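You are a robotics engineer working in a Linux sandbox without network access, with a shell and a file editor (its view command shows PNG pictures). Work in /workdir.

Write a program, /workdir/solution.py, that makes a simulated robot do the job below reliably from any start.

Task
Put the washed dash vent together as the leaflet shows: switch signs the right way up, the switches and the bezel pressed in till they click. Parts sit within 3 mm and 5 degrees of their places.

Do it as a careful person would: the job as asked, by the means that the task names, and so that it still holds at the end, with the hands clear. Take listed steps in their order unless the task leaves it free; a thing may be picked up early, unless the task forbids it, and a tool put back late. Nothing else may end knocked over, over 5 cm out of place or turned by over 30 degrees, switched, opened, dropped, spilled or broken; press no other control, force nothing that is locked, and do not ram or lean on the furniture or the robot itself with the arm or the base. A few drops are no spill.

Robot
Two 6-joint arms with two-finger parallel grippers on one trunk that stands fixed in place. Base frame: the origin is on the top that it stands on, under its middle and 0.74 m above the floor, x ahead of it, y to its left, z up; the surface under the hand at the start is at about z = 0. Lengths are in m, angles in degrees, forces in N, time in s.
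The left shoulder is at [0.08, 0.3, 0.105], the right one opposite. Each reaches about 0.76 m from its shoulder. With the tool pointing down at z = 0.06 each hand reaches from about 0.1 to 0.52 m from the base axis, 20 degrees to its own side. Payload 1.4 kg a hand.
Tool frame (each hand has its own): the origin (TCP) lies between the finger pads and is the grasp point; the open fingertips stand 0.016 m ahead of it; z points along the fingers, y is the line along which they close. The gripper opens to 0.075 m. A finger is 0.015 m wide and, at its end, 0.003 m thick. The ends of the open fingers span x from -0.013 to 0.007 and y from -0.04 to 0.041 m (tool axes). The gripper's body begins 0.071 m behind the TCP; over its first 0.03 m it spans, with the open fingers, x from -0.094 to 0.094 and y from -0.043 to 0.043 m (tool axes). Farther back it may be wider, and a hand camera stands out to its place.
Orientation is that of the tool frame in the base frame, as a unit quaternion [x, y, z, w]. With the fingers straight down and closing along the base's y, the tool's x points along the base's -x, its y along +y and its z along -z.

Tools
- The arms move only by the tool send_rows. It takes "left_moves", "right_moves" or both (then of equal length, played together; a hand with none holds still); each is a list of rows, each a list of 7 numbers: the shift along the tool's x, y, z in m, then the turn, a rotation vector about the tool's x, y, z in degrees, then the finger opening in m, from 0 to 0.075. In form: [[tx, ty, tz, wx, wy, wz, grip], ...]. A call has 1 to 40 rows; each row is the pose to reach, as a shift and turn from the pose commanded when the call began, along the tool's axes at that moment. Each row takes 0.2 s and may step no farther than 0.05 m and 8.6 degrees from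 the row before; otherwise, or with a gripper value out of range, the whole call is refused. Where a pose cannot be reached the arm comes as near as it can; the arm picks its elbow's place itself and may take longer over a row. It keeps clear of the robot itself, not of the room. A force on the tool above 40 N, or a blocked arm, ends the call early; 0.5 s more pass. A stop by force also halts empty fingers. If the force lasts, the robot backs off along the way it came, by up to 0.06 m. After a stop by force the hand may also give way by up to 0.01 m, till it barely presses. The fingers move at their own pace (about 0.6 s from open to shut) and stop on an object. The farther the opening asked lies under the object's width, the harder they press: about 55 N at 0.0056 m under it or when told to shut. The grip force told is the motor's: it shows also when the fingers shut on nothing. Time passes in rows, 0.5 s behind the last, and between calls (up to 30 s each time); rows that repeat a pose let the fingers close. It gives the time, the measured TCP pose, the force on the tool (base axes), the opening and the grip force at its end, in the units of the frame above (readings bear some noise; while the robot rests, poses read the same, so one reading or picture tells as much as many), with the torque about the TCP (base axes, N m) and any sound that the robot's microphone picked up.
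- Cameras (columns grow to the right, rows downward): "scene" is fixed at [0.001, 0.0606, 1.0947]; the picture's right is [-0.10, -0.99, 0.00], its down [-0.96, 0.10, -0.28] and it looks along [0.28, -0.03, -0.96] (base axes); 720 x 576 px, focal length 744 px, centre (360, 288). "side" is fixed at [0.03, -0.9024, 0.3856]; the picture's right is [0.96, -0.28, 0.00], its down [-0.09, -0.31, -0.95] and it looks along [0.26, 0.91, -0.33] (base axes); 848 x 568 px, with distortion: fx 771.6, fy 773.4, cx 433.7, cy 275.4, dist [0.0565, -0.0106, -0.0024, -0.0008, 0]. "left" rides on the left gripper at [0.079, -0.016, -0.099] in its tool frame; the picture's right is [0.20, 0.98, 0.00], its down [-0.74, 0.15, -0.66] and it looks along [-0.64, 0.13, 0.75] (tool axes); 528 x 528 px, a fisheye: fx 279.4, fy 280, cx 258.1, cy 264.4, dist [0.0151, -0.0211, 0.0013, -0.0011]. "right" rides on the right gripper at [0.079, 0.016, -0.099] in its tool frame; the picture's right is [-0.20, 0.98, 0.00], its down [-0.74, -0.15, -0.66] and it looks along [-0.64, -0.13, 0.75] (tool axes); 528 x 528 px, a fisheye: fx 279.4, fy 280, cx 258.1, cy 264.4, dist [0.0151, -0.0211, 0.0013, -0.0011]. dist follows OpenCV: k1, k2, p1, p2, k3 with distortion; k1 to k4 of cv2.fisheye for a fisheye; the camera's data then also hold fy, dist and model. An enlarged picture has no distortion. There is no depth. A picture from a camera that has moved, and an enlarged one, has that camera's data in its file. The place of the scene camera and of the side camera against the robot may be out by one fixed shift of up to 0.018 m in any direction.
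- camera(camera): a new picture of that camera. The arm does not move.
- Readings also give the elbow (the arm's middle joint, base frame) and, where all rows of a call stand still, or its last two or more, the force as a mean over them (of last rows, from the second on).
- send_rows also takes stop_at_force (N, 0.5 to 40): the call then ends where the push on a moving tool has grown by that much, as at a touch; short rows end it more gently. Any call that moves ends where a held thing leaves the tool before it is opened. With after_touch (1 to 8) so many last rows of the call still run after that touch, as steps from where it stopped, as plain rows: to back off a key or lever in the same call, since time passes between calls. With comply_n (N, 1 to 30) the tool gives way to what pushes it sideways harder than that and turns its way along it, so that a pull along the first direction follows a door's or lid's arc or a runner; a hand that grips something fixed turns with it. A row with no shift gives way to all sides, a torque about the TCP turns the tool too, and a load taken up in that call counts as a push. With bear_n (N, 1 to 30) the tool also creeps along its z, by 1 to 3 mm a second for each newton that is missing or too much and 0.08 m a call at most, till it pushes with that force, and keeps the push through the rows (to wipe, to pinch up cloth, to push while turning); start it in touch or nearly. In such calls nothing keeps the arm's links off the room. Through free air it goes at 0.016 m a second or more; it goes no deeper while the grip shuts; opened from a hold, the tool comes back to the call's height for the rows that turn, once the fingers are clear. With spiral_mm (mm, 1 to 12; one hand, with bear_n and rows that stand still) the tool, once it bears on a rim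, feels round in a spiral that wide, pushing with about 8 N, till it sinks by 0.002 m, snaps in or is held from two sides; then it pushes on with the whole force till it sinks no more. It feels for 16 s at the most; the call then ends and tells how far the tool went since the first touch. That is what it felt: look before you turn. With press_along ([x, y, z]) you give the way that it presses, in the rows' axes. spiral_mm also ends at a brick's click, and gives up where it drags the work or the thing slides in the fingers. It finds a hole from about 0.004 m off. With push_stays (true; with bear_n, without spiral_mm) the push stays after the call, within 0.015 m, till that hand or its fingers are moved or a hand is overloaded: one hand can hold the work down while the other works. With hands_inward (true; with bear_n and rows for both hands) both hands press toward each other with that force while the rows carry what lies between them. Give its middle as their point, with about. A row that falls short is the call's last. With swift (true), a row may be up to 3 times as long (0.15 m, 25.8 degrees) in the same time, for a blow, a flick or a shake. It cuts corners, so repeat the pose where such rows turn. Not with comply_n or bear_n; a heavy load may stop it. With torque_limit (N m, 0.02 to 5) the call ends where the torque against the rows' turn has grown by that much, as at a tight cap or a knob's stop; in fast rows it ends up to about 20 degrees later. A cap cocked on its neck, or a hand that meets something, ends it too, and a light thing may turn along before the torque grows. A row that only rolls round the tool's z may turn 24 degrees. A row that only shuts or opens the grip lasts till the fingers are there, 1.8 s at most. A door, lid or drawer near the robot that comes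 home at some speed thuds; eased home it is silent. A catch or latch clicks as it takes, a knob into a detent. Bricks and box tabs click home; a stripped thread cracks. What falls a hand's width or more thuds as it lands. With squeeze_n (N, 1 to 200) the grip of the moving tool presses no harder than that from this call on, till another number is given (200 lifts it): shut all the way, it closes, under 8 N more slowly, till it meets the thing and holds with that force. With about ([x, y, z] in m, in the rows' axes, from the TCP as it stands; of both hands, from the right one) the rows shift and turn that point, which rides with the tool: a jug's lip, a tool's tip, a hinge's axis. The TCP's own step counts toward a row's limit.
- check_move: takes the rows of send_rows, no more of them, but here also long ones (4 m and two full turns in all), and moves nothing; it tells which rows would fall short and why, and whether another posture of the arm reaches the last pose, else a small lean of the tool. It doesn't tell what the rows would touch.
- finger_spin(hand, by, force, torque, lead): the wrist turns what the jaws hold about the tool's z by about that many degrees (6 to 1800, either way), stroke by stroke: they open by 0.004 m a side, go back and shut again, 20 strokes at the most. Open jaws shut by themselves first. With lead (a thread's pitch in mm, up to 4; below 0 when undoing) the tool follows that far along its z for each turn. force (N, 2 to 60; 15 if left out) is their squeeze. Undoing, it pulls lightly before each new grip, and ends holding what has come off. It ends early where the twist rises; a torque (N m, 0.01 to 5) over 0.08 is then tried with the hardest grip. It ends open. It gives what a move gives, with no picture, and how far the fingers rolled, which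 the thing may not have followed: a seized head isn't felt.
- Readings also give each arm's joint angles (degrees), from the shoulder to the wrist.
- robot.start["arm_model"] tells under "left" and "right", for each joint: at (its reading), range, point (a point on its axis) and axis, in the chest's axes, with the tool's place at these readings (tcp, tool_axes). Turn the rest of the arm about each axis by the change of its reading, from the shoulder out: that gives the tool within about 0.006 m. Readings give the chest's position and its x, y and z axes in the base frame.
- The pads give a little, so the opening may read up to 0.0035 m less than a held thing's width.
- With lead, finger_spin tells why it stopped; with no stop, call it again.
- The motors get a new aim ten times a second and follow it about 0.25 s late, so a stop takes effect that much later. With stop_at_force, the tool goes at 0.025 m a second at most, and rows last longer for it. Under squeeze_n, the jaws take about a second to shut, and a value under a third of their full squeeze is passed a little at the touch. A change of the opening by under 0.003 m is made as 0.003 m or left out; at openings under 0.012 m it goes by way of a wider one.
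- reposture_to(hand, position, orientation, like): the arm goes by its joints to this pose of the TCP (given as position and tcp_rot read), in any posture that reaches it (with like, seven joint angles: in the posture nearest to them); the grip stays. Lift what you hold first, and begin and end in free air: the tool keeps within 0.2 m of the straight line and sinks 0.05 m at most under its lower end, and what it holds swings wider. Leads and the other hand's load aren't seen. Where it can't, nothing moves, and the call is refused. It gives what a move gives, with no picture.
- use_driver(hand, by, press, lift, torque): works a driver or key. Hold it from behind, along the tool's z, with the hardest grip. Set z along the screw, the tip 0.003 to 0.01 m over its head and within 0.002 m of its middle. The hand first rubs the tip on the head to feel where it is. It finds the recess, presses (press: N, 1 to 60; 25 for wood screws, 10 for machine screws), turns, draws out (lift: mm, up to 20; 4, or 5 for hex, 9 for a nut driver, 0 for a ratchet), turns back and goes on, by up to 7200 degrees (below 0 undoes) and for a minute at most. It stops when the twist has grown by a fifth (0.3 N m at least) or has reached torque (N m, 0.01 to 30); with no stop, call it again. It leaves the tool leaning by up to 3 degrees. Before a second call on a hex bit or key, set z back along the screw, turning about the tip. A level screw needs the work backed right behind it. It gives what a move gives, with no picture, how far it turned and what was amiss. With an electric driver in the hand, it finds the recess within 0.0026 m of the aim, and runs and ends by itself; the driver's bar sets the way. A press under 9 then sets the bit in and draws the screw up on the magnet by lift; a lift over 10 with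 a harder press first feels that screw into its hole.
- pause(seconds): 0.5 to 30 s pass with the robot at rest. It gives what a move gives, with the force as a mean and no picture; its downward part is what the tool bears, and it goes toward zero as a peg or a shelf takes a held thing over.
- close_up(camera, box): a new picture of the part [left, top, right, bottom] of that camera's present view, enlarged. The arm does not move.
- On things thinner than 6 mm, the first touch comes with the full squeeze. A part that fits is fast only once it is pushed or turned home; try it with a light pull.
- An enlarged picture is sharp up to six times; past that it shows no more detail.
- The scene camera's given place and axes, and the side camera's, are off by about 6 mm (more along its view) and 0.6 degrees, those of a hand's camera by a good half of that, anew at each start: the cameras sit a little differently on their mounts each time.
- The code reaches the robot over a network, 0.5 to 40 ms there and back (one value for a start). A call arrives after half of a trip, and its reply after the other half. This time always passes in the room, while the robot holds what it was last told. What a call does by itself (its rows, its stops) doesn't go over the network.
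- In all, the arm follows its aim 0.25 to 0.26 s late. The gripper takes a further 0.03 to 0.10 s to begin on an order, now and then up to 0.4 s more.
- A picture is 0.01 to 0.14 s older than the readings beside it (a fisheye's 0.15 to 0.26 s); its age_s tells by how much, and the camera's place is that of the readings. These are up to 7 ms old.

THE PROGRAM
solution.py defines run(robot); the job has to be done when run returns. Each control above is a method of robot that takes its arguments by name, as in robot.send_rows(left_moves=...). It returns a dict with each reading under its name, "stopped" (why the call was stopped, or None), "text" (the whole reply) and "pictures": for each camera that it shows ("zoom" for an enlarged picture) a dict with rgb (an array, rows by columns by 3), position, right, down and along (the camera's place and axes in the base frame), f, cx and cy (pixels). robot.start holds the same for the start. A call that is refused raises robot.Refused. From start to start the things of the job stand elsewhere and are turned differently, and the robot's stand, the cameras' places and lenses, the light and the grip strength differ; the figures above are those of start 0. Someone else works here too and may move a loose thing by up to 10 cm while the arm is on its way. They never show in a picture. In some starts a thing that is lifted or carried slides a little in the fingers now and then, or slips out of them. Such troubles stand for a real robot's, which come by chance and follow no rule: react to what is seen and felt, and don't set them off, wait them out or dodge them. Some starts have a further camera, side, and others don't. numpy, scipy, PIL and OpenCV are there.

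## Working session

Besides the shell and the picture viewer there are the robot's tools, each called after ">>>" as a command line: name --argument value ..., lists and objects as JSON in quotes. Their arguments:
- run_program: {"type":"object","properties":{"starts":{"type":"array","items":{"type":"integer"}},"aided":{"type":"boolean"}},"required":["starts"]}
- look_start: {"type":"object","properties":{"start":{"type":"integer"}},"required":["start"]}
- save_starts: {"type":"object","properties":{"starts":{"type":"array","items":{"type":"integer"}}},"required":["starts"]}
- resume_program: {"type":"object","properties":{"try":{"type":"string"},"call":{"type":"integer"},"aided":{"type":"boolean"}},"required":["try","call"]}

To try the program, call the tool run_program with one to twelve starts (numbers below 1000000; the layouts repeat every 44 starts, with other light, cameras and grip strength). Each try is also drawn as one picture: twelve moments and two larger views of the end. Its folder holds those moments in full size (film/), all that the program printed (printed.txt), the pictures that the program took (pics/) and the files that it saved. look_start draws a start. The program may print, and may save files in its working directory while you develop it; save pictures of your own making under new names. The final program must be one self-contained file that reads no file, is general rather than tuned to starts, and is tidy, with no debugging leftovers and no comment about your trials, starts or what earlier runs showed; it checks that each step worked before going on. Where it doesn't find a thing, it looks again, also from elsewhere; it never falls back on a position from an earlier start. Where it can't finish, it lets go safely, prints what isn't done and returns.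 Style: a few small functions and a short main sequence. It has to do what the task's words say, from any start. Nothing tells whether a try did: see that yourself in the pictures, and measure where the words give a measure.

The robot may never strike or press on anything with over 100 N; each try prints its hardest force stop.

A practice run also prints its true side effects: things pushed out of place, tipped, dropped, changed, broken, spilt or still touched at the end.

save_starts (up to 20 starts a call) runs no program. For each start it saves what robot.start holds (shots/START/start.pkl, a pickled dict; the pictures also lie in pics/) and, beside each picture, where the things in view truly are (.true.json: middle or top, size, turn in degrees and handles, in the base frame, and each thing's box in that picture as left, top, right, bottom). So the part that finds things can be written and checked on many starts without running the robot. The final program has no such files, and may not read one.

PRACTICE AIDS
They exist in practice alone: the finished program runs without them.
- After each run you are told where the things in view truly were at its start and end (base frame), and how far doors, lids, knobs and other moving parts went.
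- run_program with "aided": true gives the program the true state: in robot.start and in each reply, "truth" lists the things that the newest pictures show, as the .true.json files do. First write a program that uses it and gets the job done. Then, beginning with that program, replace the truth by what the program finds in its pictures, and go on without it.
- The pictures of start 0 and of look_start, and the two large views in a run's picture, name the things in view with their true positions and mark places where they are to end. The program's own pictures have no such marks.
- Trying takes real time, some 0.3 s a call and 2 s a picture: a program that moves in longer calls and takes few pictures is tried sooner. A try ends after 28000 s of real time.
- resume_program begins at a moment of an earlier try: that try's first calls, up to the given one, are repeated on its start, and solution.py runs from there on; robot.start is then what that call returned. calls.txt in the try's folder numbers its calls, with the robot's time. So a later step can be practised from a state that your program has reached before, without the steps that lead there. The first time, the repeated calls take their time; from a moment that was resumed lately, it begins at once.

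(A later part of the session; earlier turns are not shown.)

```bash
cd /workdir && cat src/h_plan.py src/j_bench.py
```

```text
# ---------------------------------------------------------------- choosing grips

SLACK = 6       # how far each finger stands off a part before it closes
SET_DOWN, HAND_OVER = 4.0, 4.0      # what those detours cost
AWKWARD = 18.0      # a vane is pushed rather than taken by a grip that costs more
TIGHTER = np.array([1.5, 0, 2.5, 0, 0, 0])      # a change of the joints that takes the hand nearer to the robot's body
SQUARE = [(0, 0)]       # how a hand may lean and turn off its grip
SKEWED = list(itertools.product((0, 12, -12, 22, -22), (0, 20, -20)))


def strain(arm, joints):
    """What a posture costs: more near the joints' ends, stretched, folded, across the trunk, or where it has failed."""
    room, swing, elbow = arm.chain.room(joints), joints[..., 0], joints[..., 2]
    excess = np.maximum([2 - room / 9, (42 - elbow) / 8, (elbow - 130) / 10, (swing - 65) / 10], 0)
    shunned = sum(3 * np.exp(-(norm(joints - posture, axis=-1) / 30) ** 2) for posture in arm.shunned)
    return np.where(room > 3, (excess ** 2).sum(axis=0) + shunned, np.inf)


def levelled(tools, lean, yaw):
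    """The tools, turned about their pinch so that the fingers are side by side but for a skew; and their former tilts."""
    tilts = np.degrees(np.arcsin(np.clip(tools[:, 2, 1], -1, 1)))
    pinches = tools[:, :3, 3] + PINCH * tools[:, :3, 2]
    axes = rotation((0, 0, yaw)) @ rotation(unit(np.cross((0, 0, 1), tools[:, :3, 1])) * (tilts[:, None] + lean)) @ tools[:, :3, :3]
    return pose(pinches - PINCH * axes[:, :, 2], axes), tilts


def lifted(arm, tools, heights):
    """The tools that much higher. Where the wrist couldn't bend so far there, they lean outward about their pinch."""
    tools = pose(np.multiply.outer(heights, (0, 0, 1))) @ tools
    pinches = (tools @ (0, 0, PINCH, 1))[..., :3]
    axes = unit(np.cross(pinches - arm.shoulder(), (0, 0, 1)))
    leaned = pose(pinches, rotation(np.multiply.outer((0, 5, 10, 15), axes))) @ pose(-pinches) @ tools
    return np.choose((arm.chain.room(arm.solve(leaned)) > 3).argmax(axis=0)[..., None, None], leaned)


def stances(arm, ground, shape, frames, grips, lean=0, yaw=0, ask=False):
    """For parts at these poses, each with its grip: the cost, the tool's pose, and how high above it the way is free.

    With ask, the robot is asked about those postures that come near its body.
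    """
    tools, tilts = levelled(frames @ grips["pose"], lean, yaw)
    costs = strain(arm, arm.solve(tools)) + ((tilts + lean) / 12) ** 2 + 2.5 * (1 + tools[:, 2, 2]) + grips["price"]
    costs += np.where(grips["floor"] & bool(lean or yaw), np.inf, (abs(lean) + abs(yaw)) / np.where(grips["width"] > 15, 4, 8))
    lifts = np.zeros(len(tools))
    for width in np.unique(grips["width"]):
        rows = np.flatnonzero(np.isfinite(costs) & (grips["width"] == width))
        for some in np.array_split(rows, len(rows) // 500 + 1):
            tips, body = (place(tools[some], points) for points in hand_points(round(width + 2 * SLACK)))
            rise, part = np.maximum(-ground.clearance(tips, 2), 0), place(frames[some], shape.corners)
            tools[some, 2, 3] += rise
            costs[some] += np.where((rise < 4.5) & (ground.clearance(body, 4) + rise > 4), rise / 4, np.inf)
            costs[some] += 1.5 * (ground.clearance(tips, 5) + rise < -3)
            costs[some] += 4 * (ground.clearance(body, 8) + rise < 8) + (ground.clearance(body, MARGIN) < MARGIN)
            lowest = np.minimum(tips[..., 2].min(axis=1), part[..., 2].min(axis=1))
            lifts[some] = MARGIN + 4 - np.min([*(ground.clearance(points, MARGIN + 3) for points in (tips, body, part)),
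                                               tips[..., 2].min(axis=1) - part[..., 2].max(axis=1), lowest - LOOSE], axis=0)
    lifts = np.minimum(lifts, 125)
    rows = np.flatnonzero(np.isfinite(costs))
    if len(rows):
        higher = lifted(arm, tools[rows], lifts[rows])
        joints, above = arm.solve(tools[rows]), arm.solve(higher)
        costs[rows] += lifts[rows] / 60 + norm(gap(tools[rows], higher)[:, 3:], axis=1)
        costs[rows] += np.where(arm_clear(arm, ground, joints) > 0, strain(arm, above), np.inf)
        for row, low, high in zip(rows, joints, above) if ask else ():
            if costs[row] < 60 and (low[0] > 55 or low[2] > 125) and any(arm.meets_body(one + TIGHTER) for one in (low, high)):
                costs[row] += np.inf if any(arm.meets_body(one) for one in (low, high)) else 8
    return costs, tools, lifts


def efforts(arms, ground, shape, frames, grips, skews=SQUARE):
    """What it costs to take up or put down a part: by arm, pose of the part, and grip."""
    axes = frames[:, None, 2, :3, None] * grips["pose"][None, :, :3, :3]
    stations, ways = np.nonzero((axes[..., 2].sum(axis=-1) < -0.5) & (abs(axes[..., 1].sum(axis=-1)) < 0.5))
    costs = np.full((2, len(frames), len(grips)), np.inf)
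    for number, arm in enumerate(arms if len(ways) else ()):
        costs[number, stations, ways] = np.min([stances(arm, ground, shape, frames[stations], grips[ways], *skew, skews is SKEWED)[0]
                                                for skew in skews], axis=0)
    return costs


def free_spots(arms, ground, size):
    """A few places where the table is bare, within good reach of both arms or of one."""
    grid = np.array([(x, y, 0.0) for x in range(-200, 200, 15) for y in range(-540, 541, 15)])
    grid = grid[(ground.clearance(grid[:, None], size) >= 0) & (place(inv(arms[0].base), grid)[:, 0] > 90)]
    off = [abs(norm(grid - arm.shoulder() * (1, 1, 0), axis=1) - 300) for arm in arms]
    spots = []
    for costs in (np.maximum(*off), np.maximum(*off), *(one + 0.1 * two for one, two in (off, off[::-1]))):
        spots += [spot for spot in grid[np.argsort(costs)] if all(norm(spot - other) > 70 for other in spots)][:1]
    return spots


def table_poses(arms, ground, kind, rests):
    """Poses in which a part can be put down, lying in one of these ways."""
    return np.array([shift(*spot) @ turn(z=yaw) @ rest for spot in free_spots(arms, ground, int(kind.radius) + 18)
                     for yaw in range(0, 360, 20) for rest in rests]).reshape(-1, 4, 4)


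@functools.cache
def swept_hand(width):
    """The solids that a hand sweeps as it comes up to a part and closes on it."""
    wide = width + 2 * SLACK
    swept = [np.vstack(pair) for pair in zip(fingers(width), fingers(wide))] + hand_body(wide)
    return [Block(np.vstack([corners, corners - (0, 0, 60)])) for corners in swept]


def hands_fit(one, two):
    """Whether two hands can hold a part at once by these grips."""
    for first, second in ((one, two), (two, one)):
        tips, body = (place(inv(first["pose"]) @ second["pose"], points) for points in hand_points(round(second["width"] + 2 * SLACK)))
        for number, block in enumerate(swept_hand(first["width"])):
            if block.depth(tips).max() > (-4 if number < 4 else -10) or block.depth(body).max() > -10:
                return False
    return True


def air_efforts(arms, ground, grips):
    """Poses of a part in the air between the arms, and what they cost by arm, pose and grip."""
    middle = place(arms[0].stand(), (290, 0, 190))
    frames = pose(middle, Rotation.random(400, random_state=1).as_matrix())
    costs = np.full((2, len(frames), len(grips)), np.inf)
    for number, arm in enumerate(arms):
        tools = frames[:, None] @ grips["pose"]
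        rows = (tools[..., 1, 2] * arm.sign < -0.25) & (tools[..., 2, 2] < 0.2) & (tools[..., 0, 2] > -0.3)
        joints = arm.solve(tools[rows])
        clear = (arm_clear(arm, ground, joints) > 0) & (ground.clearance(place(tools[rows], np.vstack(hand_body(40))), 50) > 30)
        behind = strain(arm, arm.solve(tools[rows] @ shift(z=-90)))
        costs[number][rows] = np.where(clear, strain(arm, joints) + behind + np.maximum(tools[rows][:, 2, 2] + 0.5, 0), np.inf)
    return frames, costs + grips["price"]


class Step:
    """Which arm is to hold a part by which grip, and what comes next: "seat", "table" or "hand" at a pose, or "push" by a stroke."""

    def __init__(self, arm, grip, action, frame, next_grip=None):
        self.arm, self.grip, self.action, self.frame, self.next_grip = arm, grip, action, frame, next_grip


def plan(arms, ground, part, grips, starts, goals):
    """The first step of the cheapest way to one of the goal poses; starts is the cost of each arm's first grip."""
    direct = efforts(arms, ground, part.shape, goals, grips) + np.where(grips["seats"], 0, np.inf)
    ahead = direct.min(axis=1)
    if (starts + ahead).min() < starts.min() + ahead.min() + SET_DOWN:
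        side, way = np.unravel_index((starts + ahead).argmin(), starts.shape)
        return Step(arms[side], grips[way], "seat", goals[direct[side, :, way].argmin()])
    spots = table_poses(arms, ground, part.kind, part.kind.steady)
    table, (places, air) = efforts(arms, ground, part.shape, spots, grips), air_efforts(arms, ground, grips)
    meet = np.array([(air[0, :, way, None] + air[1]).min(axis=0) for way in range(len(grips))])
    meet[np.isfinite(meet) & ~fitting_pairs(part.kind, grips, np.isfinite(meet))] = np.inf
    for _ in range(4):
        by_table = table + (table + ahead[:, None]).min(axis=(0, 2))[:, None] + SET_DOWN
        by_hand = np.array([meet + ahead[1], meet.T + ahead[0]]) + HAND_OVER
        options = np.array([direct.min(axis=1), by_table.min(axis=1, initial=np.inf), by_hand.min(axis=2)])
        ahead = options.min(axis=0)
    action, side, way = np.unravel_index((options + starts).argmin(), options.shape)
    note("plan", part.kind.name, "cost %.1f" % (options + starts).min(), "first %.1f" % starts[side, way])
    if np.isinf(options[action, side, way] + starts[side, way]):
        raise Setback(f"no grip gets the {part.kind.name} to its place")
    if action == 0:
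        return Step(arms[side], grips[way], "seat", goals[direct[side, :, way].argmin()])
    if action == 1:
        return Step(arms[side], grips[way], "table", spots[by_table[side, :, way].argmin()])
    taken = by_hand[side, way].argmin()
    return Step(arms[side], grips[way], "hand", places[(air[side, :, way] + air[1 - side, :, taken]).argmin()], grips[taken])


def first_grips(arms, ground, part, skews=SQUARE):
    """What it costs to take up a part, by arm and grip. Edge to edge, one that is propped up would slip out."""
    costs = efforts(arms, ground, part.shape, part.frame[None], part.kind.grips, skews)[:, 0]
    return costs + AWKWARD * (part.kind.grips["floor"] & (ground.clearance(part.corners() * (1, 1, 0), 3) < 0))


def pushes(arms, ground, part):
    """Ways to push a part over bare table: a pose of the fingertips behind it, their stroke, and what a grip costs after it."""
    points, tips = place(part.frame, part.shape.points), grips((0, 0, 5), "y", 0, range(-36, 37, 18), floor=True)
    for way, length in itertools.product(yaws(range(0, 360, 15))[:, :3, 0], (40, 70)):
        inline = (points - part.middle())[abs(np.cross(points - part.middle(), way)[:, 2]) < 8]
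        behind = part.middle() * (1, 1, 0) + way * ((inline @ way).min() - 16)
        path = pose(np.outer(np.arange(10, length - 9, 5), way))
        if ground.clearance(place(path, np.vstack([points, behind])), 2).min() > min(0, points[:, 2].min()) - 2.5:
            cost = min(first_grips(arms, ground, Part(part.kind, path[-1] @ part.frame)).min(), 2 * AWKWARD) + 70 / length
            for yaw, tip in itertools.product(yaws(range(0, 180, 30)), tips):
                yield np.array((inv(part.frame) @ pose(behind) @ yaw @ tip["pose"], *tip.tolist()[1:]), GRIP), pose(length * way), cost


def plan_push(arms, ground, with_part, part, limit):
    """The cheapest push that takes a part to where it can be gripped, if one costs less than the limit."""
    if ways := list(pushes(arms, ground, part)):
        tips, strokes, after = map(np.array, zip(*ways))
        rows, ends = np.arange(len(ways)), ((with_part, pose(np.zeros((len(ways), 3))) @ part.frame), (ground, strokes @ part.frame))
        for ask in (False, True):
            costs = after[rows] + [np.maximum(*(stances(arm, under, part.shape, frames[rows], tips[rows], ask=ask)[0]
                                                for under, frames in ends)) for arm in arms]
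            note("  pushes", len(ways), np.sort(costs.min(axis=0))[:60:6])
            order = costs.min(axis=0).argsort()[:80]
            rows, costs = rows[order], costs[:, order]
        if costs.min() < limit:
            return Step(arms[costs[:, 0].argmin()], tips[rows[0]], "push", strokes[rows[0]])


def fitting_pairs(kind, grips, wanted):
    """For the wanted pairs of grips, whether two hands can use them at once."""
    fits = np.zeros(wanted.shape, bool)
    for one, two in zip(*np.nonzero(np.triu(wanted | wanted.T))):
        if (one, two) not in kind.fitting or two >= len(kind.grips):
            kind.fitting[one, two] = hands_fit(grips[one], grips[two])
        fits[one, two] = fits[two, one] = kind.fitting[one, two]
    return fits

# ---------------------------------------------------------------- the bench

LOOKOUTS = [(-90, 90), (110, 90), (0, 380), (250, 300), (-170, 200), (0, 0)]     # where each hand looks, on its own side


def viewpoints(slant, distances=(200, 240, 280), rolls=(0,)):
    """Poses of a tool whose camera looks at the origin, from that many degrees off the upright."""
    return [turn(y=180 - slant) @ shift(z=-distance) @ turn(z=roll) @ turn(y=aside) @ shift(-79, 0, 99)
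            for distance in distances for roll in rolls for aside in (22, 10, 0)]


STEEP, SHALLOW, FROM_AFAR = viewpoints(30), viewpoints(45), viewpoints(55, (280, 340, 400), range(0, 360, 45))
BROADSIDE = yaws((45, 135, 70, 90, 110, 250, 270, 290, 225, 315))


class Bench:
    """The robot, and what it knows of the things on the table."""

    def __init__(self, robot):
        self.scene, self.arms = SceneCamera(robot), [Arm(robot, side) for side in ("left", "right")]
        self.base, self.leaflet = self.scene.base(), self.scene.leaflet()
        self.fixed = [(SURROUNDS, np.eye(4)), (TRUNK, self.base), (LEAFLET_STAND, self.leaflet)]
        self.parts, self.missed, self.stale, self.dropped = [], [], True, False
        self.lookouts = [(arm, shift(x, arm.sign * y, 40)) for x, y in LOOKOUTS for arm in self.arms]
        self.watcher = None     # the arm whose camera looks at a vane in the other hand
        self.latest = self.arms[0], PARKED      # the arm that was last sent somewhere, and its posture there
        for arm in self.arms:
            arm.base = self.base

    def other(self, arm):
        return self.arms[arm is self.arms[0]]

    def holder(self, part):
        return next((arm for arm in self.arms if arm.load is part), None)

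    def lying(self, without=None):
        """The parts that no hand holds."""
        return [part for part in self.parts if part is not without and not self.holder(part)]

    def loose(self, kind):
        return [part for part in self.parts if part.kind is kind and not part.seated]

    def forget(self, part):
        self.parts.remove(part)
        self.missed.append(part)
        self.stale = True

    def ground(self, without=None):
        return Ground(self.fixed + [(part.shape, part.frame) for part in self.lying(without)])

    def go(self, arm, joints):
        if arm.chain.room(joints) < 1:
            raise Setback(f"the {arm.side} arm can't reach there")
        arm.travel(route(arm, self.other(arm), self.ground(), joints))

    def park(self, arm):
        if np.abs(arm.joints - PARKED).max() > 5:
            self.go(arm, PARKED)

    def visit(self, arm, tool):
        """Takes a hand to a pose, with an empty other arm out of its way, and finds where it truly is."""
        if not self.other(arm).load:
            self.park(self.other(arm))
        self.latest = arm, arm.solve(tool)
        self.go(*self.latest)
        if arm.mounted < 0.7 and not arm.load:
            arm.find_mount()
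        self.locate(arm)

    def approach(self, arms, tools, opening, depth=0):
        """Takes an empty hand to the easiest of these poses that is clear, and from which it could go that deep."""
        ground, costs = self.ground(), []
        free = ground.clearance(place(tools, np.vstack(hand_points(opening))), 40) > 30
        for arm in arms:
            joints, other = arm.solve(tools), self.other(arm)
            clear = (arm_clear(arm, ground, joints) > 0) & (not other.load or apart(arm.balls(joints), other.balls(other.joints)) > 30)
            cost = strain(arm, joints) + strain(arm, arm.solve(shift(z=-depth) @ tools)) + 5 * tools[:, 2, 2] + tools[:, 2, 3] / 100
            costs.append(np.where(free & clear, cost + norm(joints - arm.joints, axis=1) / 80, np.inf))
        if np.isinf(np.min(costs)):
            raise Setback("no hand gets there")
        side, way = np.unravel_index(np.argmin(costs), np.shape(costs))
        arms[side].grip = opening
        self.visit(arms[side], tools[way])
        return arms[side], tools[way]

    def overlook(self, arms, frame, sides=EVERY_WAY, views=STEEP + SHALLOW):
        """Takes a hand to where its camera has a good view of a place, from one of these sides; gives its arm."""
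        return self.approach(arms, (frame @ sides[:, None] @ views).reshape(-1, 4, 4), 40)[0]

    def hiding(self, arm, without=None):
        """The things that may hide something from a hand's camera, with their poses in its frame."""
        near = [part for part in self.lying(without) if norm(part.frame[:2, 3] - arm.tool()[:2, 3]) < 160 or part.on_housing()]
        held = [(arm.load.shape, inv(arm.hold["pose"] @ arm.mount))] if arm.load not in (None, without) else []
        other = self.other(arm)
        return [(part.shape, inv(arm.eye()) @ part.frame) for part in near] + held + [
            (hand_shape(round(other.opening)), inv(arm.eye()) @ other.tool())]

    def locate(self, arm):
        """Corrects an arm's errors from where its camera sees the housing and the racks."""
        picture, expected, hiding = arm.look(), inv(arm.eye()), self.hiding(arm)
        doubt = 4 * arm.doubt_at(np.eye(4)) + spread(1, 1, 1, 0.05, 0.05, 0.05)
        fit = search_edges(picture, FIXTURES, [expected], 12, doubt, hiding, 2, 2)
        if fit.support < 0.72 and len(picture.edges_of(FIXTURES, expected, hiding)[0]) > 300:
            wider = search_widely(picture, FIXTURES, expected, arm.eye_slopes() @ FIRST_DOUBT @ arm.eye_slopes().T, hiding)
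            note("  locate wider %.2f %.2f" % (fit.support, wider.support))
            lost = fit.support < 0.58
            if wider.support > max(fit.support + 0.1, 0.7 if lost else 0.77):
                fit, arm.doubt = wider, arm.doubt + FIRST_DOUBT / 4
            elif lost:
                raise Setback(f"the {arm.side} camera doesn't make out the housing and the racks")
        before = arm.tool()
        if fit.support > 0.62 and fit.least > 0.4 and fit.count > 60:
            arm.learn(fit)
        note("  locate", arm.side, "%.2f %.2f" % (fit.support, fit.least), fit.count, gap(before, arm.tool()))

    def register(self, arm, picture):
        """Corrects an arm's errors from a close picture of the housing."""
        doubt = 4 * arm.doubt_at(np.eye(4)) + spread(0.5, 0.5, 0.5, 0.05, 0.05, 0.05)
        fit = fit_edges(picture, HOUSING, inv(arm.eye()), doubt, self.hiding(arm), (12, 6, 3, 2))
        before = arm.tool()
        if fit.support > 0.6 and fit.count > 40:
            arm.learn(fit)
        note("  register %.2f" % fit.support, fit.count, gap(before, arm.tool()))

    def trust(self, camera, part):
        """Lowers a find's score where it can't lie, where a close look should show it better, and for each that proved false."""
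        sunk = Ground(self.fixed).clearance(place(part.frame, part.shape.points)[:, None], 0) < -14
        if sunk.mean() > 0.2 or (camera is not self.scene and part.score < 0.5):
            part.score = 0
        elif camera is self.scene:
            part.score *= np.prod([0.6 if norm(other.middle() - part.middle()) < 20 else 0.85
                                   for other in self.missed if other.kind is part.kind])
        return part

    def search(self, camera):
        """Looks through a camera for the parts that are still missing; after a drop, also on top of the housing."""
        bodies = [box(100, 294, (0, TOP)), box(50, 336, (0, 27)), place(self.leaflet @ LEANING, LEAFLET.corners)]
        bodies += [place(self.base, solid.corners) for solid in TRUNK.solids[1:]]
        bodies += [place(self.base, box(2000, (side * 700, side * 1000), 0)) for side in (1, -1)]
        bodies += [middle + box(*[1.4 * size] * 3) for arm in self.arms if arm is not camera
                   for middle, size in zip(arm.balls(arm.joints), BALLS)]
        seated = [place(part.frame, solid.corners) for part in self.parts if part.seated for solid in part.shape.solids]
        overview = Overview(camera)
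        for region, hiding in [(~ON_TOP, bodies), (ON_TOP, seated)][:1 + self.dropped]:
            overview.keep_to(region, hiding)
            for anywhere, (kind, count) in itertools.product((False, True), KINDS.items()):
                if missing := count - sum(part.kind is kind for part in self.parts):
                    self.parts += overview.find(kind, missing, self.lying(), functools.partial(self.trust, camera), anywhere)
        note("survey", [(part.kind.name[:4], *part.frame[:3, 3].round().astype(int).tolist(), round(float(part.score), 2)) for part in self.lying() if not part.seated])

    def survey(self, kind):
        """Finds the loose parts anew. If none of this kind shows, the hands go and look, from where they last left off."""
        for arm in self.arms:
            self.park(arm)
        self.parts, self.stale = [part for part in self.parts if part.seated], False
        self.search(self.scene)
        for arm, spot in list(self.lookouts):
            if not self.loose(kind):
                self.lookouts.append(self.lookouts.pop(0))
                with contextlib.suppress(Setback):
                    self.search(self.overlook([arm], spot))
        if not self.loose(kind):
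            self.missed.clear()
            raise Setback(f"no {kind.name} is to be seen")
```

```bash
cd /workdir && cat src/m_main.py src/k_seeing.py
```

```text
# ---------------------------------------------------------------- the job

SLIDERS = [(SLIDER, shift(0, y, 72.5) @ ACROSS) for y in (67, -67)]     # they tip easily, so they are looked at again
JOB = [*((SHORT, shift(0, y, 42.8)) for y in (86, 48, -48, -86)),
       *SLIDERS,
       *((LONG, shift(x, y, 72.5) @ ACROSS) for y in (67, -67) for x in (23, -23)),
       *((THUMBWHEEL, shift(0, y, 62)) for y in (131, -131)),
       (HAZARD_SWITCH, shift(27, 0, 81)), (DEMISTER_SWITCH, shift(0, 0, 81)), (LOCK_SWITCH, shift(-27, 0, 81)),
       *SLIDERS, (FRONT, shift(z=75.5)), *SLIDERS]


def calibrate(bench, arm):
    """Finds a hand's camera on its hand, and the arm's errors over the housing."""
    for x, y in ((0, 160), (-20, 0)):
        bench.overlook([arm], shift(x, arm.sign * y, TOP + 20))


def next_step(bench, part, seat):
    ground, grips = bench.ground(part), part.kind.grips
    if holder := bench.holder(part):
        grips = np.append(grips, holder.hold)
        starts = np.full((2, len(grips)), np.inf)
        starts[bench.arms.index(holder), -1] = 0
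    else:
        starts = first_grips(bench.arms, ground, part, SKEWED)
        if starts.min() >= (AWKWARD if part.kind.name.endswith("vane") else np.inf) and not part.on_housing():
            note("  awkward %.1f" % starts.min())
            if step := plan_push(bench.arms, ground, bench.ground(), part, starts.min()):
                return step
            if np.isinf(starts.min()):
                bench.forget(part)
    return plan(bench.arms, ground, part, grips, starts, shift(z=part.kind.travel) @ seat @ part.kind.twins)


def advance(bench, part, seat):
    """Takes a part one step nearer to its seat."""
    if not (part.on_housing() or bench.holder(part)):
        if not part.sighted:
            sight(bench, bench.overlook(bench.arms, shift(*part.middle())), part, 12)
        for arm in bench.arms if place(inv(bench.base), part.middle())[0] < 200 else ():
            bench.park(arm)
    step = next_step(bench, part, seat)
    if step.action == "push":
        push(bench, step.arm, part, step.grip, step.frame)
    elif step.arm.load is not part:
        pick(bench, step.arm, part, step.grip)
    elif step.action == "table":
        put_down(bench, step.arm, step.frame)
    elif step.action == "hand":
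        hand_over(bench, step.arm, step.frame, step.next_grip)
    else:
        fit_in(bench, step.arm, seat, step.frame)


def choose(bench, kind, seat):
    """The part to go on with: one that is in this seat or under way, else the least tried of its kind."""
    for part in bench.parts:
        if part.kind is kind and (part.is_near(seat, 1, 1) if part.seated else bench.holder(part) or part.on_housing()):
            return part
    for part in bench.loose(kind):
        if part.tries >= 4:
            bench.forget(part)
    if bench.stale or not bench.loose(kind):
        bench.survey(kind)
    return min(bench.loose(kind), key=lambda part: (part.tries, -part.score))


def install(bench, kind, seat):
    """Sees to it that a part of this kind sits upright in this seat and, if it is one that clicks, has clicked."""
    part = choose(bench, kind, seat)
    part.seated, part.tries = False, part.tries + 1
    if part.tries % 4 == 0 and bench.holder(part):
        set_aside(bench, bench.holder(part))
    for _ in range(8):
        if bench.holder(part) or not part.on_housing() or not inspect(bench, part, seat):
            advance(bench, part, seat)
        elif kind is SLIDER and not part.is_near(seat, 3.5, 3):
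            straighten(bench, seat)
        elif kind.push is not None and not any(arm.clicked for arm in bench.arms):
            press_home(bench, kind, seat)
        else:
            part.frame, part.seated = seat, True
            bench.missed.clear()
            return
    raise Setback(f"the {kind.name} doesn't get to its place")


def withdraw(bench, arm):
    """Takes a hand clear of what it was at, and finds out whether it still holds its part."""
    arm.send([arm.aim])
    if (part := arm.load) and not holds(arm, arm.hold):
        let_go(arm, arm.tool() @ inv(arm.hold["pose"]))
        bench.dropped = True
        if not part.on_housing() or part.middle()[2] > TOP + 40:
            bench.forget(part)
    if not arm.load and bench.other(arm).load and norm((arm.tool() - bench.other(arm).tool())[:3, 3]) < 100:
        back_off(arm)
    if (room := bench.ground().clearance(place(arm.tool(), bulk(arm)), MARGIN)) < MARGIN:
        rise(arm, min(MARGIN + 10 - room, 60))
    if arm.joints[2] > 120 and not arm.load:
        bench.park(arm)


def persist(bench, action, *arguments, tries=4):
    """Does something, and after each setback again in another posture; tells whether it got done."""
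    for arm in bench.arms:
        arm.shunned.clear()
    for _ in range(tries):
        try:
            action(bench, *arguments)
            return True
        except Exception as trouble:
            note("SETBACK", repr(trouble), [(one.name, one.lineno) for one in traceback.extract_tb(trouble.__traceback__)[-4:]])
            print("setback:", trouble)
        arm, posture = bench.latest
        arm.shunned.append(posture)
        for arm in bench.arms:
                withdraw(bench, arm)
    return False


def run(robot):
    bench, steps = Bench(robot), list(JOB)
    for arm in bench.arms:
        persist(bench, calibrate, arm)
    while steps and persist(bench, install, *steps[0], tries=16):
        steps.pop(0)
    for arm in bench.arms:
        if arm.load:
            persist(bench, set_aside, arm)
        persist(bench, Bench.park, arm)
    missing = [kind.name for kind, count in KINDS.items() if sum(part.kind is kind and part.seated for part in bench.parts) < count]
    print("not done: " + ", ".join(missing) if missing else "the vent is put together")

# ---------------------------------------------------------------- looking closely

class Glance:
    """An enlarged picture of a hand's camera, in which a part is sought up to that many mm from where it was."""

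    def __init__(self, bench, arm, part, margin):
        self.picture, self.kind = arm.look(around(part.corners(), margin + 5)), part.kind
        if part.on_housing():
            bench.register(arm, self.picture)
        self.back, self.seated = inv(arm.eye()), [other for other in bench.parts if other.seated]
        self.hiding = bench.hiding(arm, part) + [(HOUSING if part.on_housing() else FIXTURES, self.back)]
        self.scale = self.picture.focal[0] / norm(place(self.back, part.middle()))

    def seek(self, guesses, reach, doubt, tries=4):
        """The best fit within reach mm of the guessed poses, with its pose in the work frame."""
        fit = search_edges(self.picture, self.kind.shape, self.back @ guesses, reach * self.scale, doubt, self.hiding,
                           tries=tries, possible=self.possible)
        fit = right_way_round(self.picture, self.kind, fit, self.hiding)
        fit.frame = inv(self.back) @ fit.frame
        return fit

    def possible(self, fit):
        """Whether the part would be clear of the racks, of the housing and of the other parts there."""
        part = Part(self.kind, inv(self.back) @ fit.frame)
        in_rack = any(rack.pierced(part.middle()[None]) for rack in RACKS.solids)
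        in_housing = HOUSING.solids[0].pierced(place(part.frame, part.shape.points))
        return not (in_rack or in_housing or any(part.holds(other.middle()) for other in self.seated))


def right_way_round(picture, kind, fit, hiding=()):
    """A fit, or a turn of it that has the same outline and suits the sign better."""
    fits = [fit_edges(picture, kind.shape, fit.frame @ guise, spread(*[1] * 6), hiding, (4, 2)) for guise in kind.guises]
    len(fits) > 1 and note("  guises %.2f |" % fit.score, " ".join("%.2f" % one.score for one in fits))
    return best(fits) if best(fits).score > max(fits[0].score, fit.score, 0.5) + 0.05 else fit


def sight(bench, arm, part, off):
    """Finds a part again with a hand's camera. It may lie that many mm from where it was seen."""
    if (lowest := part.corners()[:, 2].min()) < (0 if part.at_home() else 7):
        part.frame = shift(z=-lowest) @ part.frame
    glance, axes = Glance(bench, arm, part, off), pose(axes=part.frame[:3, :3])
    holder = bench.holder(part)
    raised, play = holder or part.on_housing(), 0.7 if part.at_home() else off
    doubt = told_in(axes, spread(play, play, *((off, 5, 5) if raised else (0.6, 2.5, 2.5)), play)) + 4 * arm.doubt_at(part.frame)
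    fit = glance.seek(part.frame @ inv(axes) @ yaws(np.array((0, -0.6, 0.6)) * play) @ axes, off, doubt)
    if off > 5 and not raised and (fit.support < 0.65 or fit.score < 0.7 and not part.at_home() or not part.sighted):
        anyhow = glance.seek(lying_at(part.kind, part.middle()), max(off, part.kind.leeway - 4), spread(5, 5, 5, 8, 8, 8), tries=14)
        note("  sight any %.2f %.2f" % (anyhow.support, anyhow.least), "first %.2f %.2f" % (fit.support, fit.least))
        fit = anyhow if anyhow.score > fit.score + (0.12 if part.sighted else 0.02) else fit
    note("  sight", part.kind.name, "%.2f %.2f" % (fit.support, fit.least), fit.count, np.r_[(fit.frame - part.frame)[:3, 3], gap(part.frame, fit.frame)[3:]], vs(part, fit.frame))
    snap("sight", glance.picture, [(part.shape, glance.back @ fit.frame)], glance.hiding, back=glance.back, guess=part.frame, off=off, kind=part.kind.name)
    if fit.score < 0.35 or fit.least < 0.32 and not part.sighted:
        if not (raised or part.sighted) and off < 30:
            return sight(bench, arm, part, 30)
        if not raised:
            bench.forget(part)
        raise Setback(f"the {part.kind.name} is not where it was")
    turned = part.sighted and not part.is_near(fit.frame, np.inf, 25)
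    part.move(fit.frame)
    part.sighted = True
    if turned:
        if holder:
            holder.hold["pose"], holder.play = inv(part.frame) @ holder.tool(), 3
        raise Setback(f"the {part.kind.name} doesn't lie as it did")


def check_hold(arm, picture=None, hiding=(), widely=True):
    """Finds how a part lies in the fingers: as it did, unless it has plainly slid."""
    kind, back, play = arm.load.kind, inv(arm.mount), arm.play
    in_tool, pinched = inv(arm.hold["pose"]), shift(z=-PINCH) @ inv(arm.hold["pose"])
    picture = picture or arm.look(around(place(arm.tool() @ in_tool, kind.shape.corners), 12))
    scale = picture.focal[0] / norm((back @ in_tool)[:3, 3])
    doubt = told_in(pinched, spread(play, 0.4, play, 1.2, 1.7 * play, 0.8))
    fit = search_edges(picture, kind.shape, [back @ in_tool], play * scale, doubt, hiding, 3 if play > 1 else 1, 2)
    if fit.score < 0.7 and widely:
        guesses = [back @ shift(z=PINCH) @ turn(y=slid) @ turn(x=lean) @ pinched for slid in range(-42, 43, 6) for lean in (0, 11, -11)]
        slid = search_edges(picture, kind.shape, guesses, 18 * scale, told_in(pinched, spread(6, 0.7, 6, 4, 5, 1.5)), hiding, tries=10)
        note("  hold wider %.2f %.2f" % (slid.support, slid.least), slid.count, "first %.2f %.2f" % (fit.support, fit.least))
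        if slid.count > 70 and slid.score > max(fit.score + 0.15, 0.62) and slid.support > fit.support + 0.08:
            fit = slid
    fit = right_way_round(picture, kind, fit, hiding)
    found = kind.twin(arm.mount @ fit.frame, in_tool)
    note("  hold %.2f %.2f" % (fit.support, fit.least), fit.count, gap(np.eye(4), shift(z=-PINCH) @ found @ inv(pinched)), "op %.1f" % arm.opening, vs(arm.load, arm.eye() @ fit.frame))
    snap("hold", picture, [(kind.shape, fit.frame)], hiding, mount=arm.mount, taken=inv(in_tool), eye=arm.eye(), kind=kind.name)
    if fit.score > 0.45:
        arm.hold["pose"], arm.play = inv(found), 0.4 if fit.score > 0.65 else play
        if norm(gap(in_tool, found)[3:]) > 25:
            raise Setback(f"the {kind.name} doesn't lie in the fingers as it should")


def check_across(bench, arm):
    """Has the watcher find how a vane has slid and tipped in the fingers, whose own camera sees it only edge-on."""
    part, pinch, pinched = arm.load, arm.tool() @ shift(z=PINCH), shift(z=-PINCH) @ inv(arm.hold["pose"])
    part.frame = pinch @ pinched
    glance = Glance(bench, bench.watcher, part, 30)
    guesses = np.array([pinch @ turn(y=slid) @ pinched for slid in range(-24, 25, 4)])
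    fit = glance.seek(guesses, 8, told_in(pinched, spread(4, 0.6, 4, 1.5, 4, 0.8)), tries=6)
    slid = gap(pinch, fit.frame @ inv(pinched)) * (1, 0, 1, 0, 1, 0)
    note("  across %.2f %.2f" % (fit.support, fit.least), fit.count, gap(pinch, fit.frame @ inv(pinched)), vs(part, fit.frame))
    snap("across", glance.picture, [(part.shape, glance.back @ fit.frame)], glance.hiding, back=glance.back, pinch=pinch, pinched=pinched, kind=part.kind.name)
    if fit.score > 0.55:
        arm.hold["pose"] = inv(shift(z=PINCH) @ twist(slid) @ pinched)


def aim_at(bench, arm, goal):
    """Looks at the held part and the housing together; tells how far the part is from a pose."""
    corners = place(np.array([goal, arm.tool() @ inv(arm.hold["pose"])]), arm.load.shape.corners).reshape(-1, 3)
    picture = arm.look(around(np.vstack([corners, goal[:3, 3] + box(70, 70, 0)]), 8))
    bench.register(arm, picture)
    check_hold(arm, picture, [(HOUSING, inv(arm.eye()))], widely=not bench.watcher)
    if bench.watcher:
        check_across(bench, arm)
    note("  aim off", gap(goal, arm.tool() @ inv(arm.hold["pose"])))
    return gap(goal, arm.tool() @ inv(arm.hold["pose"]))


def caught_at(kind, seat):
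    """Poses in which a part may be caught on its way into its seat."""
    return np.array([shift(z=up) @ seat @ turn(x=roll) @ turn(y=pitch) for up in np.arange(2, kind.travel + 12, 8)
                     for roll in (0, 12, -12, 28, -28) for pitch in (0, 6, -6, 14, -14, 24, -24)])


def inspect(bench, part, seat):
    """Looks at a part on the housing, from several sides if need be, and tells whether it is in its seat."""
    for needed in (0.7, 0.6, 0.6, 0.5):
        arm = bench.overlook(bench.arms, pose(part.frame[:3, 3], seat[:3, :3]), BROADSIDE[2:-2], STEEP)
        glance = Glance(bench, arm, part, 25)
        fit = glance.seek(seat[None], 0.5, spread(0.7, 0.5, 0.7, 3, 1, 0.7) + arm.doubt_at(seat), tries=1)
        note("  inspect", part.kind.name, "seat %.2f %.2f" % (fit.support, fit.least), fit.count, gap(seat, fit.frame), vs(part, seat))
        snap("inspect", glance.picture, [(part.shape, glance.back @ fit.frame)], glance.hiding, back=glance.back, seat=seat, kind=part.kind.name)
        if fit.support < 0.6:
            astray = best(glance.seek(guesses, 15, spread(4, 4, 4, 10, 6, 6), tries=25)
                          for guesses in (caught_at(part.kind, seat), lying_at(part.kind, part.middle())))
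            note("  astray %.2f %.2f" % (astray.support, astray.least), astray.count, gap(seat, astray.frame), vs(part, astray.frame))
            snap("astray", glance.picture, [(part.shape, glance.back @ astray.frame)], glance.hiding)
            fit = astray if astray.score > max(fit.support + 0.1, needed) else fit
        if fit.support > 0.52:
            part.move(fit.frame)
            return part.is_near(seat, 3.5, 10)
        arm.shunned.append(arm.joints)
    bench.forget(part)
    bench.dropped = True
    raise Setback(f"the {part.kind.name} is not to be seen on the housing")
```

```bash
cd /workdir && cat src/l_skills.py src/i_survey.py
```

```text
# ---------------------------------------------------------------- taking and putting

def stance(bench, arm, part, frame, grip, skews=SQUARE):
    """The tool's pose for a part at a pose, how high above that the way is free, and the skew that it takes."""
    ground = bench.ground(part)
    options = [(*stances(arm, ground, part.shape, frame[None], np.array([grip]), *skew, skews is SKEWED), skew) for skew in skews]
    costs, tools, lifts, skew = min(options, key=lambda option: option[0][0])
    if np.isinf(costs[0]):
        raise Setback(f"the {arm.side} hand has no room at the {part.kind.name}")
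    return tools[0], lifts[0], skew


def holds(arm, grip):
    return max(grip["width"] - 4, 1.2) < arm.opening < grip["width"] + 2.5


def close_on(arm, part, grip):
    """Shuts the fingers on a part. It comes into line between them or jams askew, in which case it can't be seated so."""
    arm.set_grip(0)
    note("  closed %.1f of %.1f" % (arm.opening, grip["width"]))
    if not holds(arm, grip):
        arm.set_grip(grip["width"] + 2 * SLACK)
        part.sighted = False
        raise Setback(f"the {arm.side} hand missed the {part.kind.name}")
    pinch = grip["pose"] @ shift(z=PINCH)
    off = gap(pinch, inv(part.frame) @ arm.tool() @ shift(z=PINCH))
    askew = norm(off[[3, 5]]) > 7 and arm.opening > grip["width"] - 0.45
    arm.load, arm.hold, arm.play = part, grip.copy(), 1.5
    arm.hold["pose"] = pinch @ twist(off * (1, 0, 1, askew, 1, askew)) @ shift(z=-PINCH)
    arm.hold["seats"] &= not askew
    askew and note("  askew", off)


def let_go(arm, frame, slack=SLACK):
    """Opens the fingers on a part that is to come to rest at a pose."""
    arm.load.frame, arm.load = frame, None
    arm.set_grip(arm.hold["width"] + 2 * slack)


def rise(arm, height):
    start = arm.tool()
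    arm.glide(lifted(arm, start, min(height, 18)))
    if height > 20:
        arm.glide(lifted(arm, start, height), 20)


def back_off(arm):
    arm.glide(arm.tool() @ shift(z=-20))
    arm.glide(arm.tool() @ shift(z=-70), 15)


def come_to(bench, arm, part, grip):
    """Brings a hand's open fingers to a grip on a lying part, and tells how high above that the way is free."""
    arm.grip = grip["width"] + 2 * SLACK
    tool, lift, skew = stance(bench, arm, part, part.frame, grip, SKEWED)
    note("pick", part.kind.name, arm.side, part.frame[:3, 3], "width", grip["width"], "tool z", tool[:3, 2] * 10, skew)
    bench.visit(arm, lifted(arm, tool, lift))
    sight(bench, arm, part, 12)
    tool, lift, _ = stance(bench, arm, part, part.frame, grip, [skew])
    above = part.corners()[:, 2].max() + 8 - place(tool, (0, 0, 16))[2]
    arm.reach(lifted(arm, tool, min(above, lift)), 12)
    sight(bench, arm, part, 4)
    tool, lift, _ = stance(bench, arm, part, part.frame, grip, [skew])
    arm.reach(tool)
    if norm(gap(tool, arm.tool())[:3]) > 6:
        raise Setback(f"the {arm.side} hand doesn't get to the {part.kind.name}")
    if grip["floor"] and (floor := bench.ground(part).clearance(place(arm.tool(), hand_points(round(arm.opening))[0]), 1)) < 11:
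        arm.glide(shift(z=-floor - 3.5) @ arm.tool())
    return lift


def pick(bench, arm, part, grip):
    lift = come_to(bench, arm, part, grip)
    close_on(arm, part, grip)
    rise(arm, lift)
    check_hold(arm)


def push(bench, arm, part, grip, stroke):
    lift = come_to(bench, arm, part, grip)
    note("push", stroke[:3, 3])
    part.frame, part.sighted = pose(-10 * unit(stroke[:3, 3])) @ stroke @ part.frame, False
    arm.glide(shift(z=-3) @ stroke @ arm.tool(), 3)
    rise(arm, lift)


def bring(bench, arm, frame):
    """Takes the held part to where it is free above a pose, and tells how high that is."""
    tool, lift, _ = stance(bench, arm, arm.load, frame, arm.hold)
    bench.visit(arm, lifted(arm, tool, lift))
    return lift


def put_down(bench, arm, frame):
    note("put down", arm.load.kind.name, frame[:3, 3])
    lift = bring(bench, arm, frame)
    check_hold(arm)
    tool = stance(bench, arm, arm.load, frame, arm.hold)[0]
    arm.reach(shift(z=12) @ tool, 12)
    arm.glide(shift(z=-2.5) @ tool, 4)
    let_go(arm, frame)
    rise(arm, lift)


def set_aside(bench, arm):
    """Puts the held part on the table in whichever way is easiest; if need be from just above it, or as it hangs."""
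    part, ground = arm.load, bench.ground()
    hanging = resting(part.shape, turn(y=180) @ pose(axes=arm.hold["pose"][:3, :3].T))
    for rests, height in itertools.product(((part.kind.rests[:, None] @ EITHER_WAY).reshape(-1, 4, 4), [hanging]), (0, 5, 15)):
        frames = table_poses(bench.arms, ground, part.kind, rests)
        costs = efforts(bench.arms, ground, part.shape, shift(z=height) @ frames, np.array([arm.hold]))[bench.arms.index(arm), :, 0]
        if np.isfinite(costs).any():
            break
    put_down(bench, arm, shift(z=height) @ frames[costs.argmin()])
    part.frame, part.sighted = frames[costs.argmin()], False


def hand_over(bench, giver, frame, grip):
    note("hand over", giver.load.kind.name, "from", giver.side)
    part, taker = giver.load, bench.other(giver)
    bench.visit(giver, frame @ giver.hold["pose"])
    check_hold(giver)
    part.frame, taker.grip = giver.tool() @ inv(giver.hold["pose"]), grip["width"] + 2 * SLACK
    bench.go(taker, taker.solve(part.frame @ grip["pose"] @ shift(z=-90)))
    bench.locate(taker)
    for off, behind in ((16, 25), (4, 0)):
        sight(bench, taker, part, off)
        taker.reach(part.frame @ grip["pose"] @ shift(z=-behind), 10 if behind else 6)
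    close_on(taker, part, grip)
    let_go(giver, part.frame)
    back_off(giver)
    bench.park(giver)
    check_hold(taker)


# ---------------------------------------------------------------- seating

def hover(bench, arm, goal, height):
    """Holds a part still at that height over a pose, and looks how it is placed."""
    arm.reach(shift(z=height) @ goal @ arm.hold["pose"], 12)
    arm.settle(shift(z=height) @ goal @ arm.hold["pose"])
    aim_at(bench, arm, goal)


def lower(bench, arm, goal, beyond):
    """Lowers a part to a pose, aiming that far beyond it, and tells how far off it has come to rest."""
    arm.glide(shift(z=-beyond) @ goal @ arm.hold["pose"], 3.5)
    return aim_at(bench, arm, goal)


def drop_in(bench, arm, seat, mouth):
    """Sets a vane's tabs on their slots, lets it go and nudges it to both sides, so that it drops."""
    for along in (0, 0, 1.5, -1.5, 3, -3):
        hover(bench, arm, mouth @ shift(x=along), 20)
        off = lower(bench, arm, mouth @ shift(x=along), 2)
        if 2 < off[2] < 7:
            off = lower(bench, arm, mouth @ shift(x=along), 5)
        if off[2] < 2 and abs(off[0]) < 1.3 and abs(off[1]) < 3.5 and norm(off[3:]) < 6:
            break
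    else:
        raise Setback(f"the {arm.load.kind.name} doesn't go in")
    let_go(arm, seat, 3)
    start = shift(z=-3) @ arm.tool()
    for side in (1, -1, 0):
        arm.glide(start @ shift(y=side * 7), 2)
    arm.set_grip(arm.hold["width"] + 2 * SLACK)


def feel_in(bench, arm, seat, mouth):
    """Sets a part on the mouth of its place, feels round till it sinks in, and lets it go in its seat."""
    for _ in range(3):
        hover(bench, arm, mouth, 8)
        height = lower(bench, arm, mouth, 7)[2]
        if height > -3:
            if not arm.send([arm.aim] * 3, bear_n=6, spiral_mm=3, press_along=(-arm.tool()[2, :3]).tolist()):
                arm.send([arm.solve(shift(z=-15) @ arm.tool())], stop_at_force=1)
            height = aim_at(bench, arm, mouth)[2]
        if height < -1.5 and lower(bench, arm, seat, 2)[2] < max(5, arm.load.kind.travel / 2):
            return let_go(arm, seat, 4)
    raise Setback(f"the {arm.load.kind.name} doesn't go in")


def fit_in(bench, arm, seat, twin):
    """Puts the held part in its seat; twin is the pose at the seat's mouth in which its grip was planned."""
    kind, mouth = arm.load.kind, shift(z=arm.load.kind.travel) @ seat
    arm.hold["pose"] = inv(mouth) @ twin @ arm.hold["pose"]
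    note("seat", kind.name, arm.side, mouth[:3, 3], "tool z", (mouth @ arm.hold["pose"])[:3, 2] * 10)
    for one in bench.arms:
        one.clicked = False
    bring(bench, arm, mouth)
    bench.watcher = None
    if kind.name.endswith("vane"):
        with contextlib.suppress(Setback):
            bench.watcher = bench.overlook([bench.other(arm)], mouth, BROADSIDE, FROM_AFAR)
        note("  watcher", bench.watcher and (bench.watcher.eye()[:3, 3], bench.watcher.joints))
    aim_at(bench, arm, mouth)
    (drop_in if kind.name.endswith("vane") else feel_in)(bench, arm, seat, mouth)
    rise(arm, 35)


def press(arm):
    """Presses straight down, harder and harder, till it clicks or the force is high; then eases off."""
    start = arm.aim
    for aim in arm.chain.solve(pose(np.outer(np.arange(8, 121, 8), (0, 0, -1))) @ arm.chain.forward(start)):
        if arm.chain.room(aim) < 0.5 or arm.send([aim] * 3) or arm.clicked or arm.force[2] > 37:
            break
        note("   press", arm.force, place(arm.tool(), (0, 0, 16)))
    note("  pressed", arm.clicked, arm.force, place(arm.tool(), (0, 0, 16)))
    arm.send(arm.spaced([arm.aim, start, start], 20))


def come_down(bench, spot, opening, depth):
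    """Brings the fingertips of a hand that could go that much deeper to 5 mm over a place; gives the arm and its pose there."""
    tools = np.array([shift(z=45) @ spot @ way @ turn(y=180 + tilt) @ shift(z=-16) for way in EITHER_WAY for tilt in (0, 12, -12)])
    arm, tool = bench.approach(bench.arms, tools, opening, 45 + depth)
    arm.reach(shift(z=-30) @ tool, 12)
    bench.register(arm, arm.look(spot[:3, 3] + box(110, 110, 0)))
    arm.reach(shift(z=-40) @ tool)
    return arm, shift(z=-45) @ tool


def straighten(bench, seat):
    """Squeezes the knob of a slider that leans in its slots."""
    arm, tool = come_down(bench, shift(z=0.5) @ seat, 22, 0)
    arm.settle(tool)
    note("  straighten", gap(tool, arm.tool()))
    for opening in (0, 22):
        arm.set_grip(opening)
    rise(arm, 30)


def press_home(bench, kind, seat):
    """Presses a part with the fingertips until it clicks; a next try is made in another posture."""
    arm, tool = come_down(bench, seat, kind.push, 90)
    arm.glide(tool)
    press(arm)
    rise(arm, 30)
    arm.shunned.append(bench.latest[1])

# ---------------------------------------------------------------- finding the parts

MAP = np.stack(np.meshgrid(np.arange(-340, 480, 2.0), np.arange(-630, 630, 2.0), 12, indexing="ij"), axis=-1)[:, :, 0]
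ON_TOP = (abs(MAP[..., :2]) < (50, 147)).all(axis=-1)
MAP[ON_TOP, 2] = TOP + 6
TINTS = np.array([[1 / 3, 1, 0], [1 / 3, -1, 1], [1 / 3, 0, -1]], np.float32)
GREYS = np.array([(0, 0, 0), (-1, 0, 0)])
LIKELY, CERTAIN = 0.3, 0.65    # scores of a part's fit


def map_cell(points):
    return np.round((points - MAP[0, 0])[..., :2] / 2).astype(np.int32)


class SceneCamera:
    """The fixed camera. It finds its own pose in the work frame from the housing and the racks."""

    def __init__(self, robot):
        self.robot = robot
        self.take(Picture(robot.start["pictures"]["scene"]))

    def take(self, picture):
        guesses = [inv(picture.pose) @ shift(x, y) for x in (220, 300) for y in range(-200, 201, 80)]
        self.wide, self.fit = picture, search_edges(picture, FIXTURES, guesses, 0.065 * picture.focal[0],
                                                    spread(100, 100, 15, 1, 1, 3), scale=2, tries=6)

    def eye(self):
        return inv(self.fit.frame)

    def look(self, points=None):
        if points is not None:
            return enlarged(self.robot, "scene", self.wide, place(self.fit.frame, points))
        self.take(Picture(self.robot.camera(camera="scene")["pictures"]["scene"]))
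        return self.wide

    def base(self):
        """The pose of the robot's base in the work frame."""
        return upright(self.eye() @ inv(self.wide.pose))

    def leaflet(self):
        """The pose of the leaflet's stand in the work frame."""
        guesses = [self.fit.frame @ shift(260, y, 2) @ turn(z=yaw) @ LEANING for y in (-30, 90) for yaw in range(-16, 17, 4)]
        return upright(self.eye() @ search_edges(self.wide, LEAFLET, guesses, 60, spread(50, 80, 50, 10, 5, 10), scale=2, tries=6).frame)


class Overview:
    """A camera's whole view as a map of the table, in tints against the table's own."""

    def __init__(self, camera):
        picture = camera.look()
        self.camera, self.zooms, self.back = camera, [], inv(camera.eye())
        self.open, self.level = None, None
        points = place(self.back, MAP)
        tints = np.log(picture.sample(picture.project(points))) @ TINTS
        self.shown = picture.inside(picture.project(points)) & (points[..., 2] > 50)
        near = tints[self.shown & (norm(MAP[..., :2] / (1, 2), axis=-1) < 300)]
        self.table = np.median(near[near[:, 0] >= np.median(near[:, 0])], axis=0)
        self.tints = tints - self.table
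        levels = np.clip(self.tints * 50 + 150, 0, 255).astype(np.uint8)
        self.odd = np.minimum(norm(levels - cv2.medianBlur(levels, 13).astype(np.float32), axis=-1) / 8, 1) ** 2

    def keep_to(self, region, bodies):
        """Narrows the search to what shows of a level region of the map among these convex bodies."""
        self.open, self.level = (self.shown & region).astype(np.uint8), MAP[region][0, 2]
        self.hide(bodies)

    def hide(self, bodies):
        eye = inv(self.back)[:3, 3]
        for corners in bodies:
            shadow = eye + (corners - eye) * (eye[2] - self.level) / np.maximum(eye[2] - corners[:, 2:], 10)
            cv2.fillConvexPoly(self.open, cv2.convexHull(map_cell(shadow)[:, ::-1].copy()), 0)

    def spots(self, kind):
        """The places of a kind's tint, the likeliest first."""
        likely = kind.matches(self.tints) * self.open * (self.odd if kind.matches(GREYS).any() else 1)
        likely = cv2.GaussianBlur(likely.astype(np.float32), (0, 0), norm(np.ptp(kind.shape.solids[0].corners, axis=0)[:2]) / 7)
        peaks = np.argwhere((likely == cv2.dilate(likely, np.ones((21, 21)))) & (likely > 0.02))
        return [MAP[tuple(peak)] * (1, 1, 0) for peak in sorted(peaks, key=lambda peak: -likely[tuple(peak)])]

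    def zoom(self, points):
        """An enlarged picture that shows these points, and not too small."""
        for picture in self.zooms:
            pixels = picture.project(place(self.back, points))
            if picture.inside(pixels).all() and np.ptp(pixels, axis=0).max() > picture.size.max() / 5:
                return picture
        self.zooms.append(self.camera.look(points))
        return self.zooms[-1]

    def examine(self, kind, guesses, reach, others, bare=0.5):
        """The part that fits best within reach mm of the guesses, scored by its edges and by whether that share of it shows its tint."""
        points = place(guesses, kind.shape.corners).reshape(-1, 3)
        picture = self.zoom(around(points, (8, 8, 0)))
        doubt = level_doubt(self.back, reach, reach, 1.2, 6, 6, 8)
        reach *= picture.focal[0] / norm(place(self.back, points.mean(axis=0)))
        fit = search_edges(picture, kind.shape, self.back @ guesses, reach, doubt,
                           [(shape, self.back @ frame) for shape, frame in others], tries=6)
        corners = kind.shape.solids[0].corners
        skin = picture.project(place(fit.frame, 0.75 * corners + 0.25 * corners.mean(axis=0)))
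        tinted = kind.matches(np.log(picture.sample(skin[None])) @ TINTS - self.table).mean()
        part = Part(kind, inv(self.back) @ fit.frame)
        part.score = fit.score * min(1, tinted / bare) * min(1, fit.count / len(kind.shape.points) / 0.15)
        note("   examine", kind.name, part.frame[:3, 3], "support %.2f %.2f tint %.2f count %.2f" % (fit.support, fit.least, tinted, fit.count / len(kind.shape.points)))
        return part

    def find(self, kind, count, known, trust, anywhere):
        """Up to that many more parts of a kind: those that plainly stand in the racks, or also any where its tint shows.

        trust lowers the score of a find that is in doubt.
        """
        others, found = [(FIXTURES, np.eye(4))] + [(part.shape, part.frame) for part in known], []
        for home in kind.homes:
            if self.open[tuple(map_cell(home[:3, 3]))]:
                part = self.examine(kind, home @ EITHER_WAY, 1, others, 0.2)
                part.frame = min(home @ EITHER_WAY, key=lambda frame: norm(gap(frame, part.frame)))
                part.score, part.sighted = 2 * part.score, True
                found = distinct(found + [trust(part)], known)
        for spot in self.spots(kind)[:count + 6] if anywhere else ():
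            if sum(part.score > CERTAIN for part in found) < count:
                part = self.examine(kind, lying_at(kind, spot), kind.leeway, others)
                found = distinct(found + [trust(part)], known)
        found = [part for part in found[:count] if anywhere or part.score > CERTAIN]
        self.hide([place(part.frame, solid.corners) for part in found for solid in part.shape.solids if kind is not FRONT])
        return found


def lying_at(kind, spot):
    """The poses in which a part may lie at a place."""
    height = max([plate.top for plate in HOUSING.solids + RACKS.solids if plate.under(spot[None])], default=0)
    return (shift(*spot[:2], height) @ kind.yaws[:, None] @ kind.rests).reshape(-1, 4, 4)


def distinct(found, known):
    """The likely parts, best first, without those that lie in a better or a known one."""
    kept = []
    for part in sorted(found, key=lambda part: -part.score):
        if part.score > LIKELY and not any(other.holds(part.middle()) for other in known + kept):
            kept.append(part)
    return kept
```

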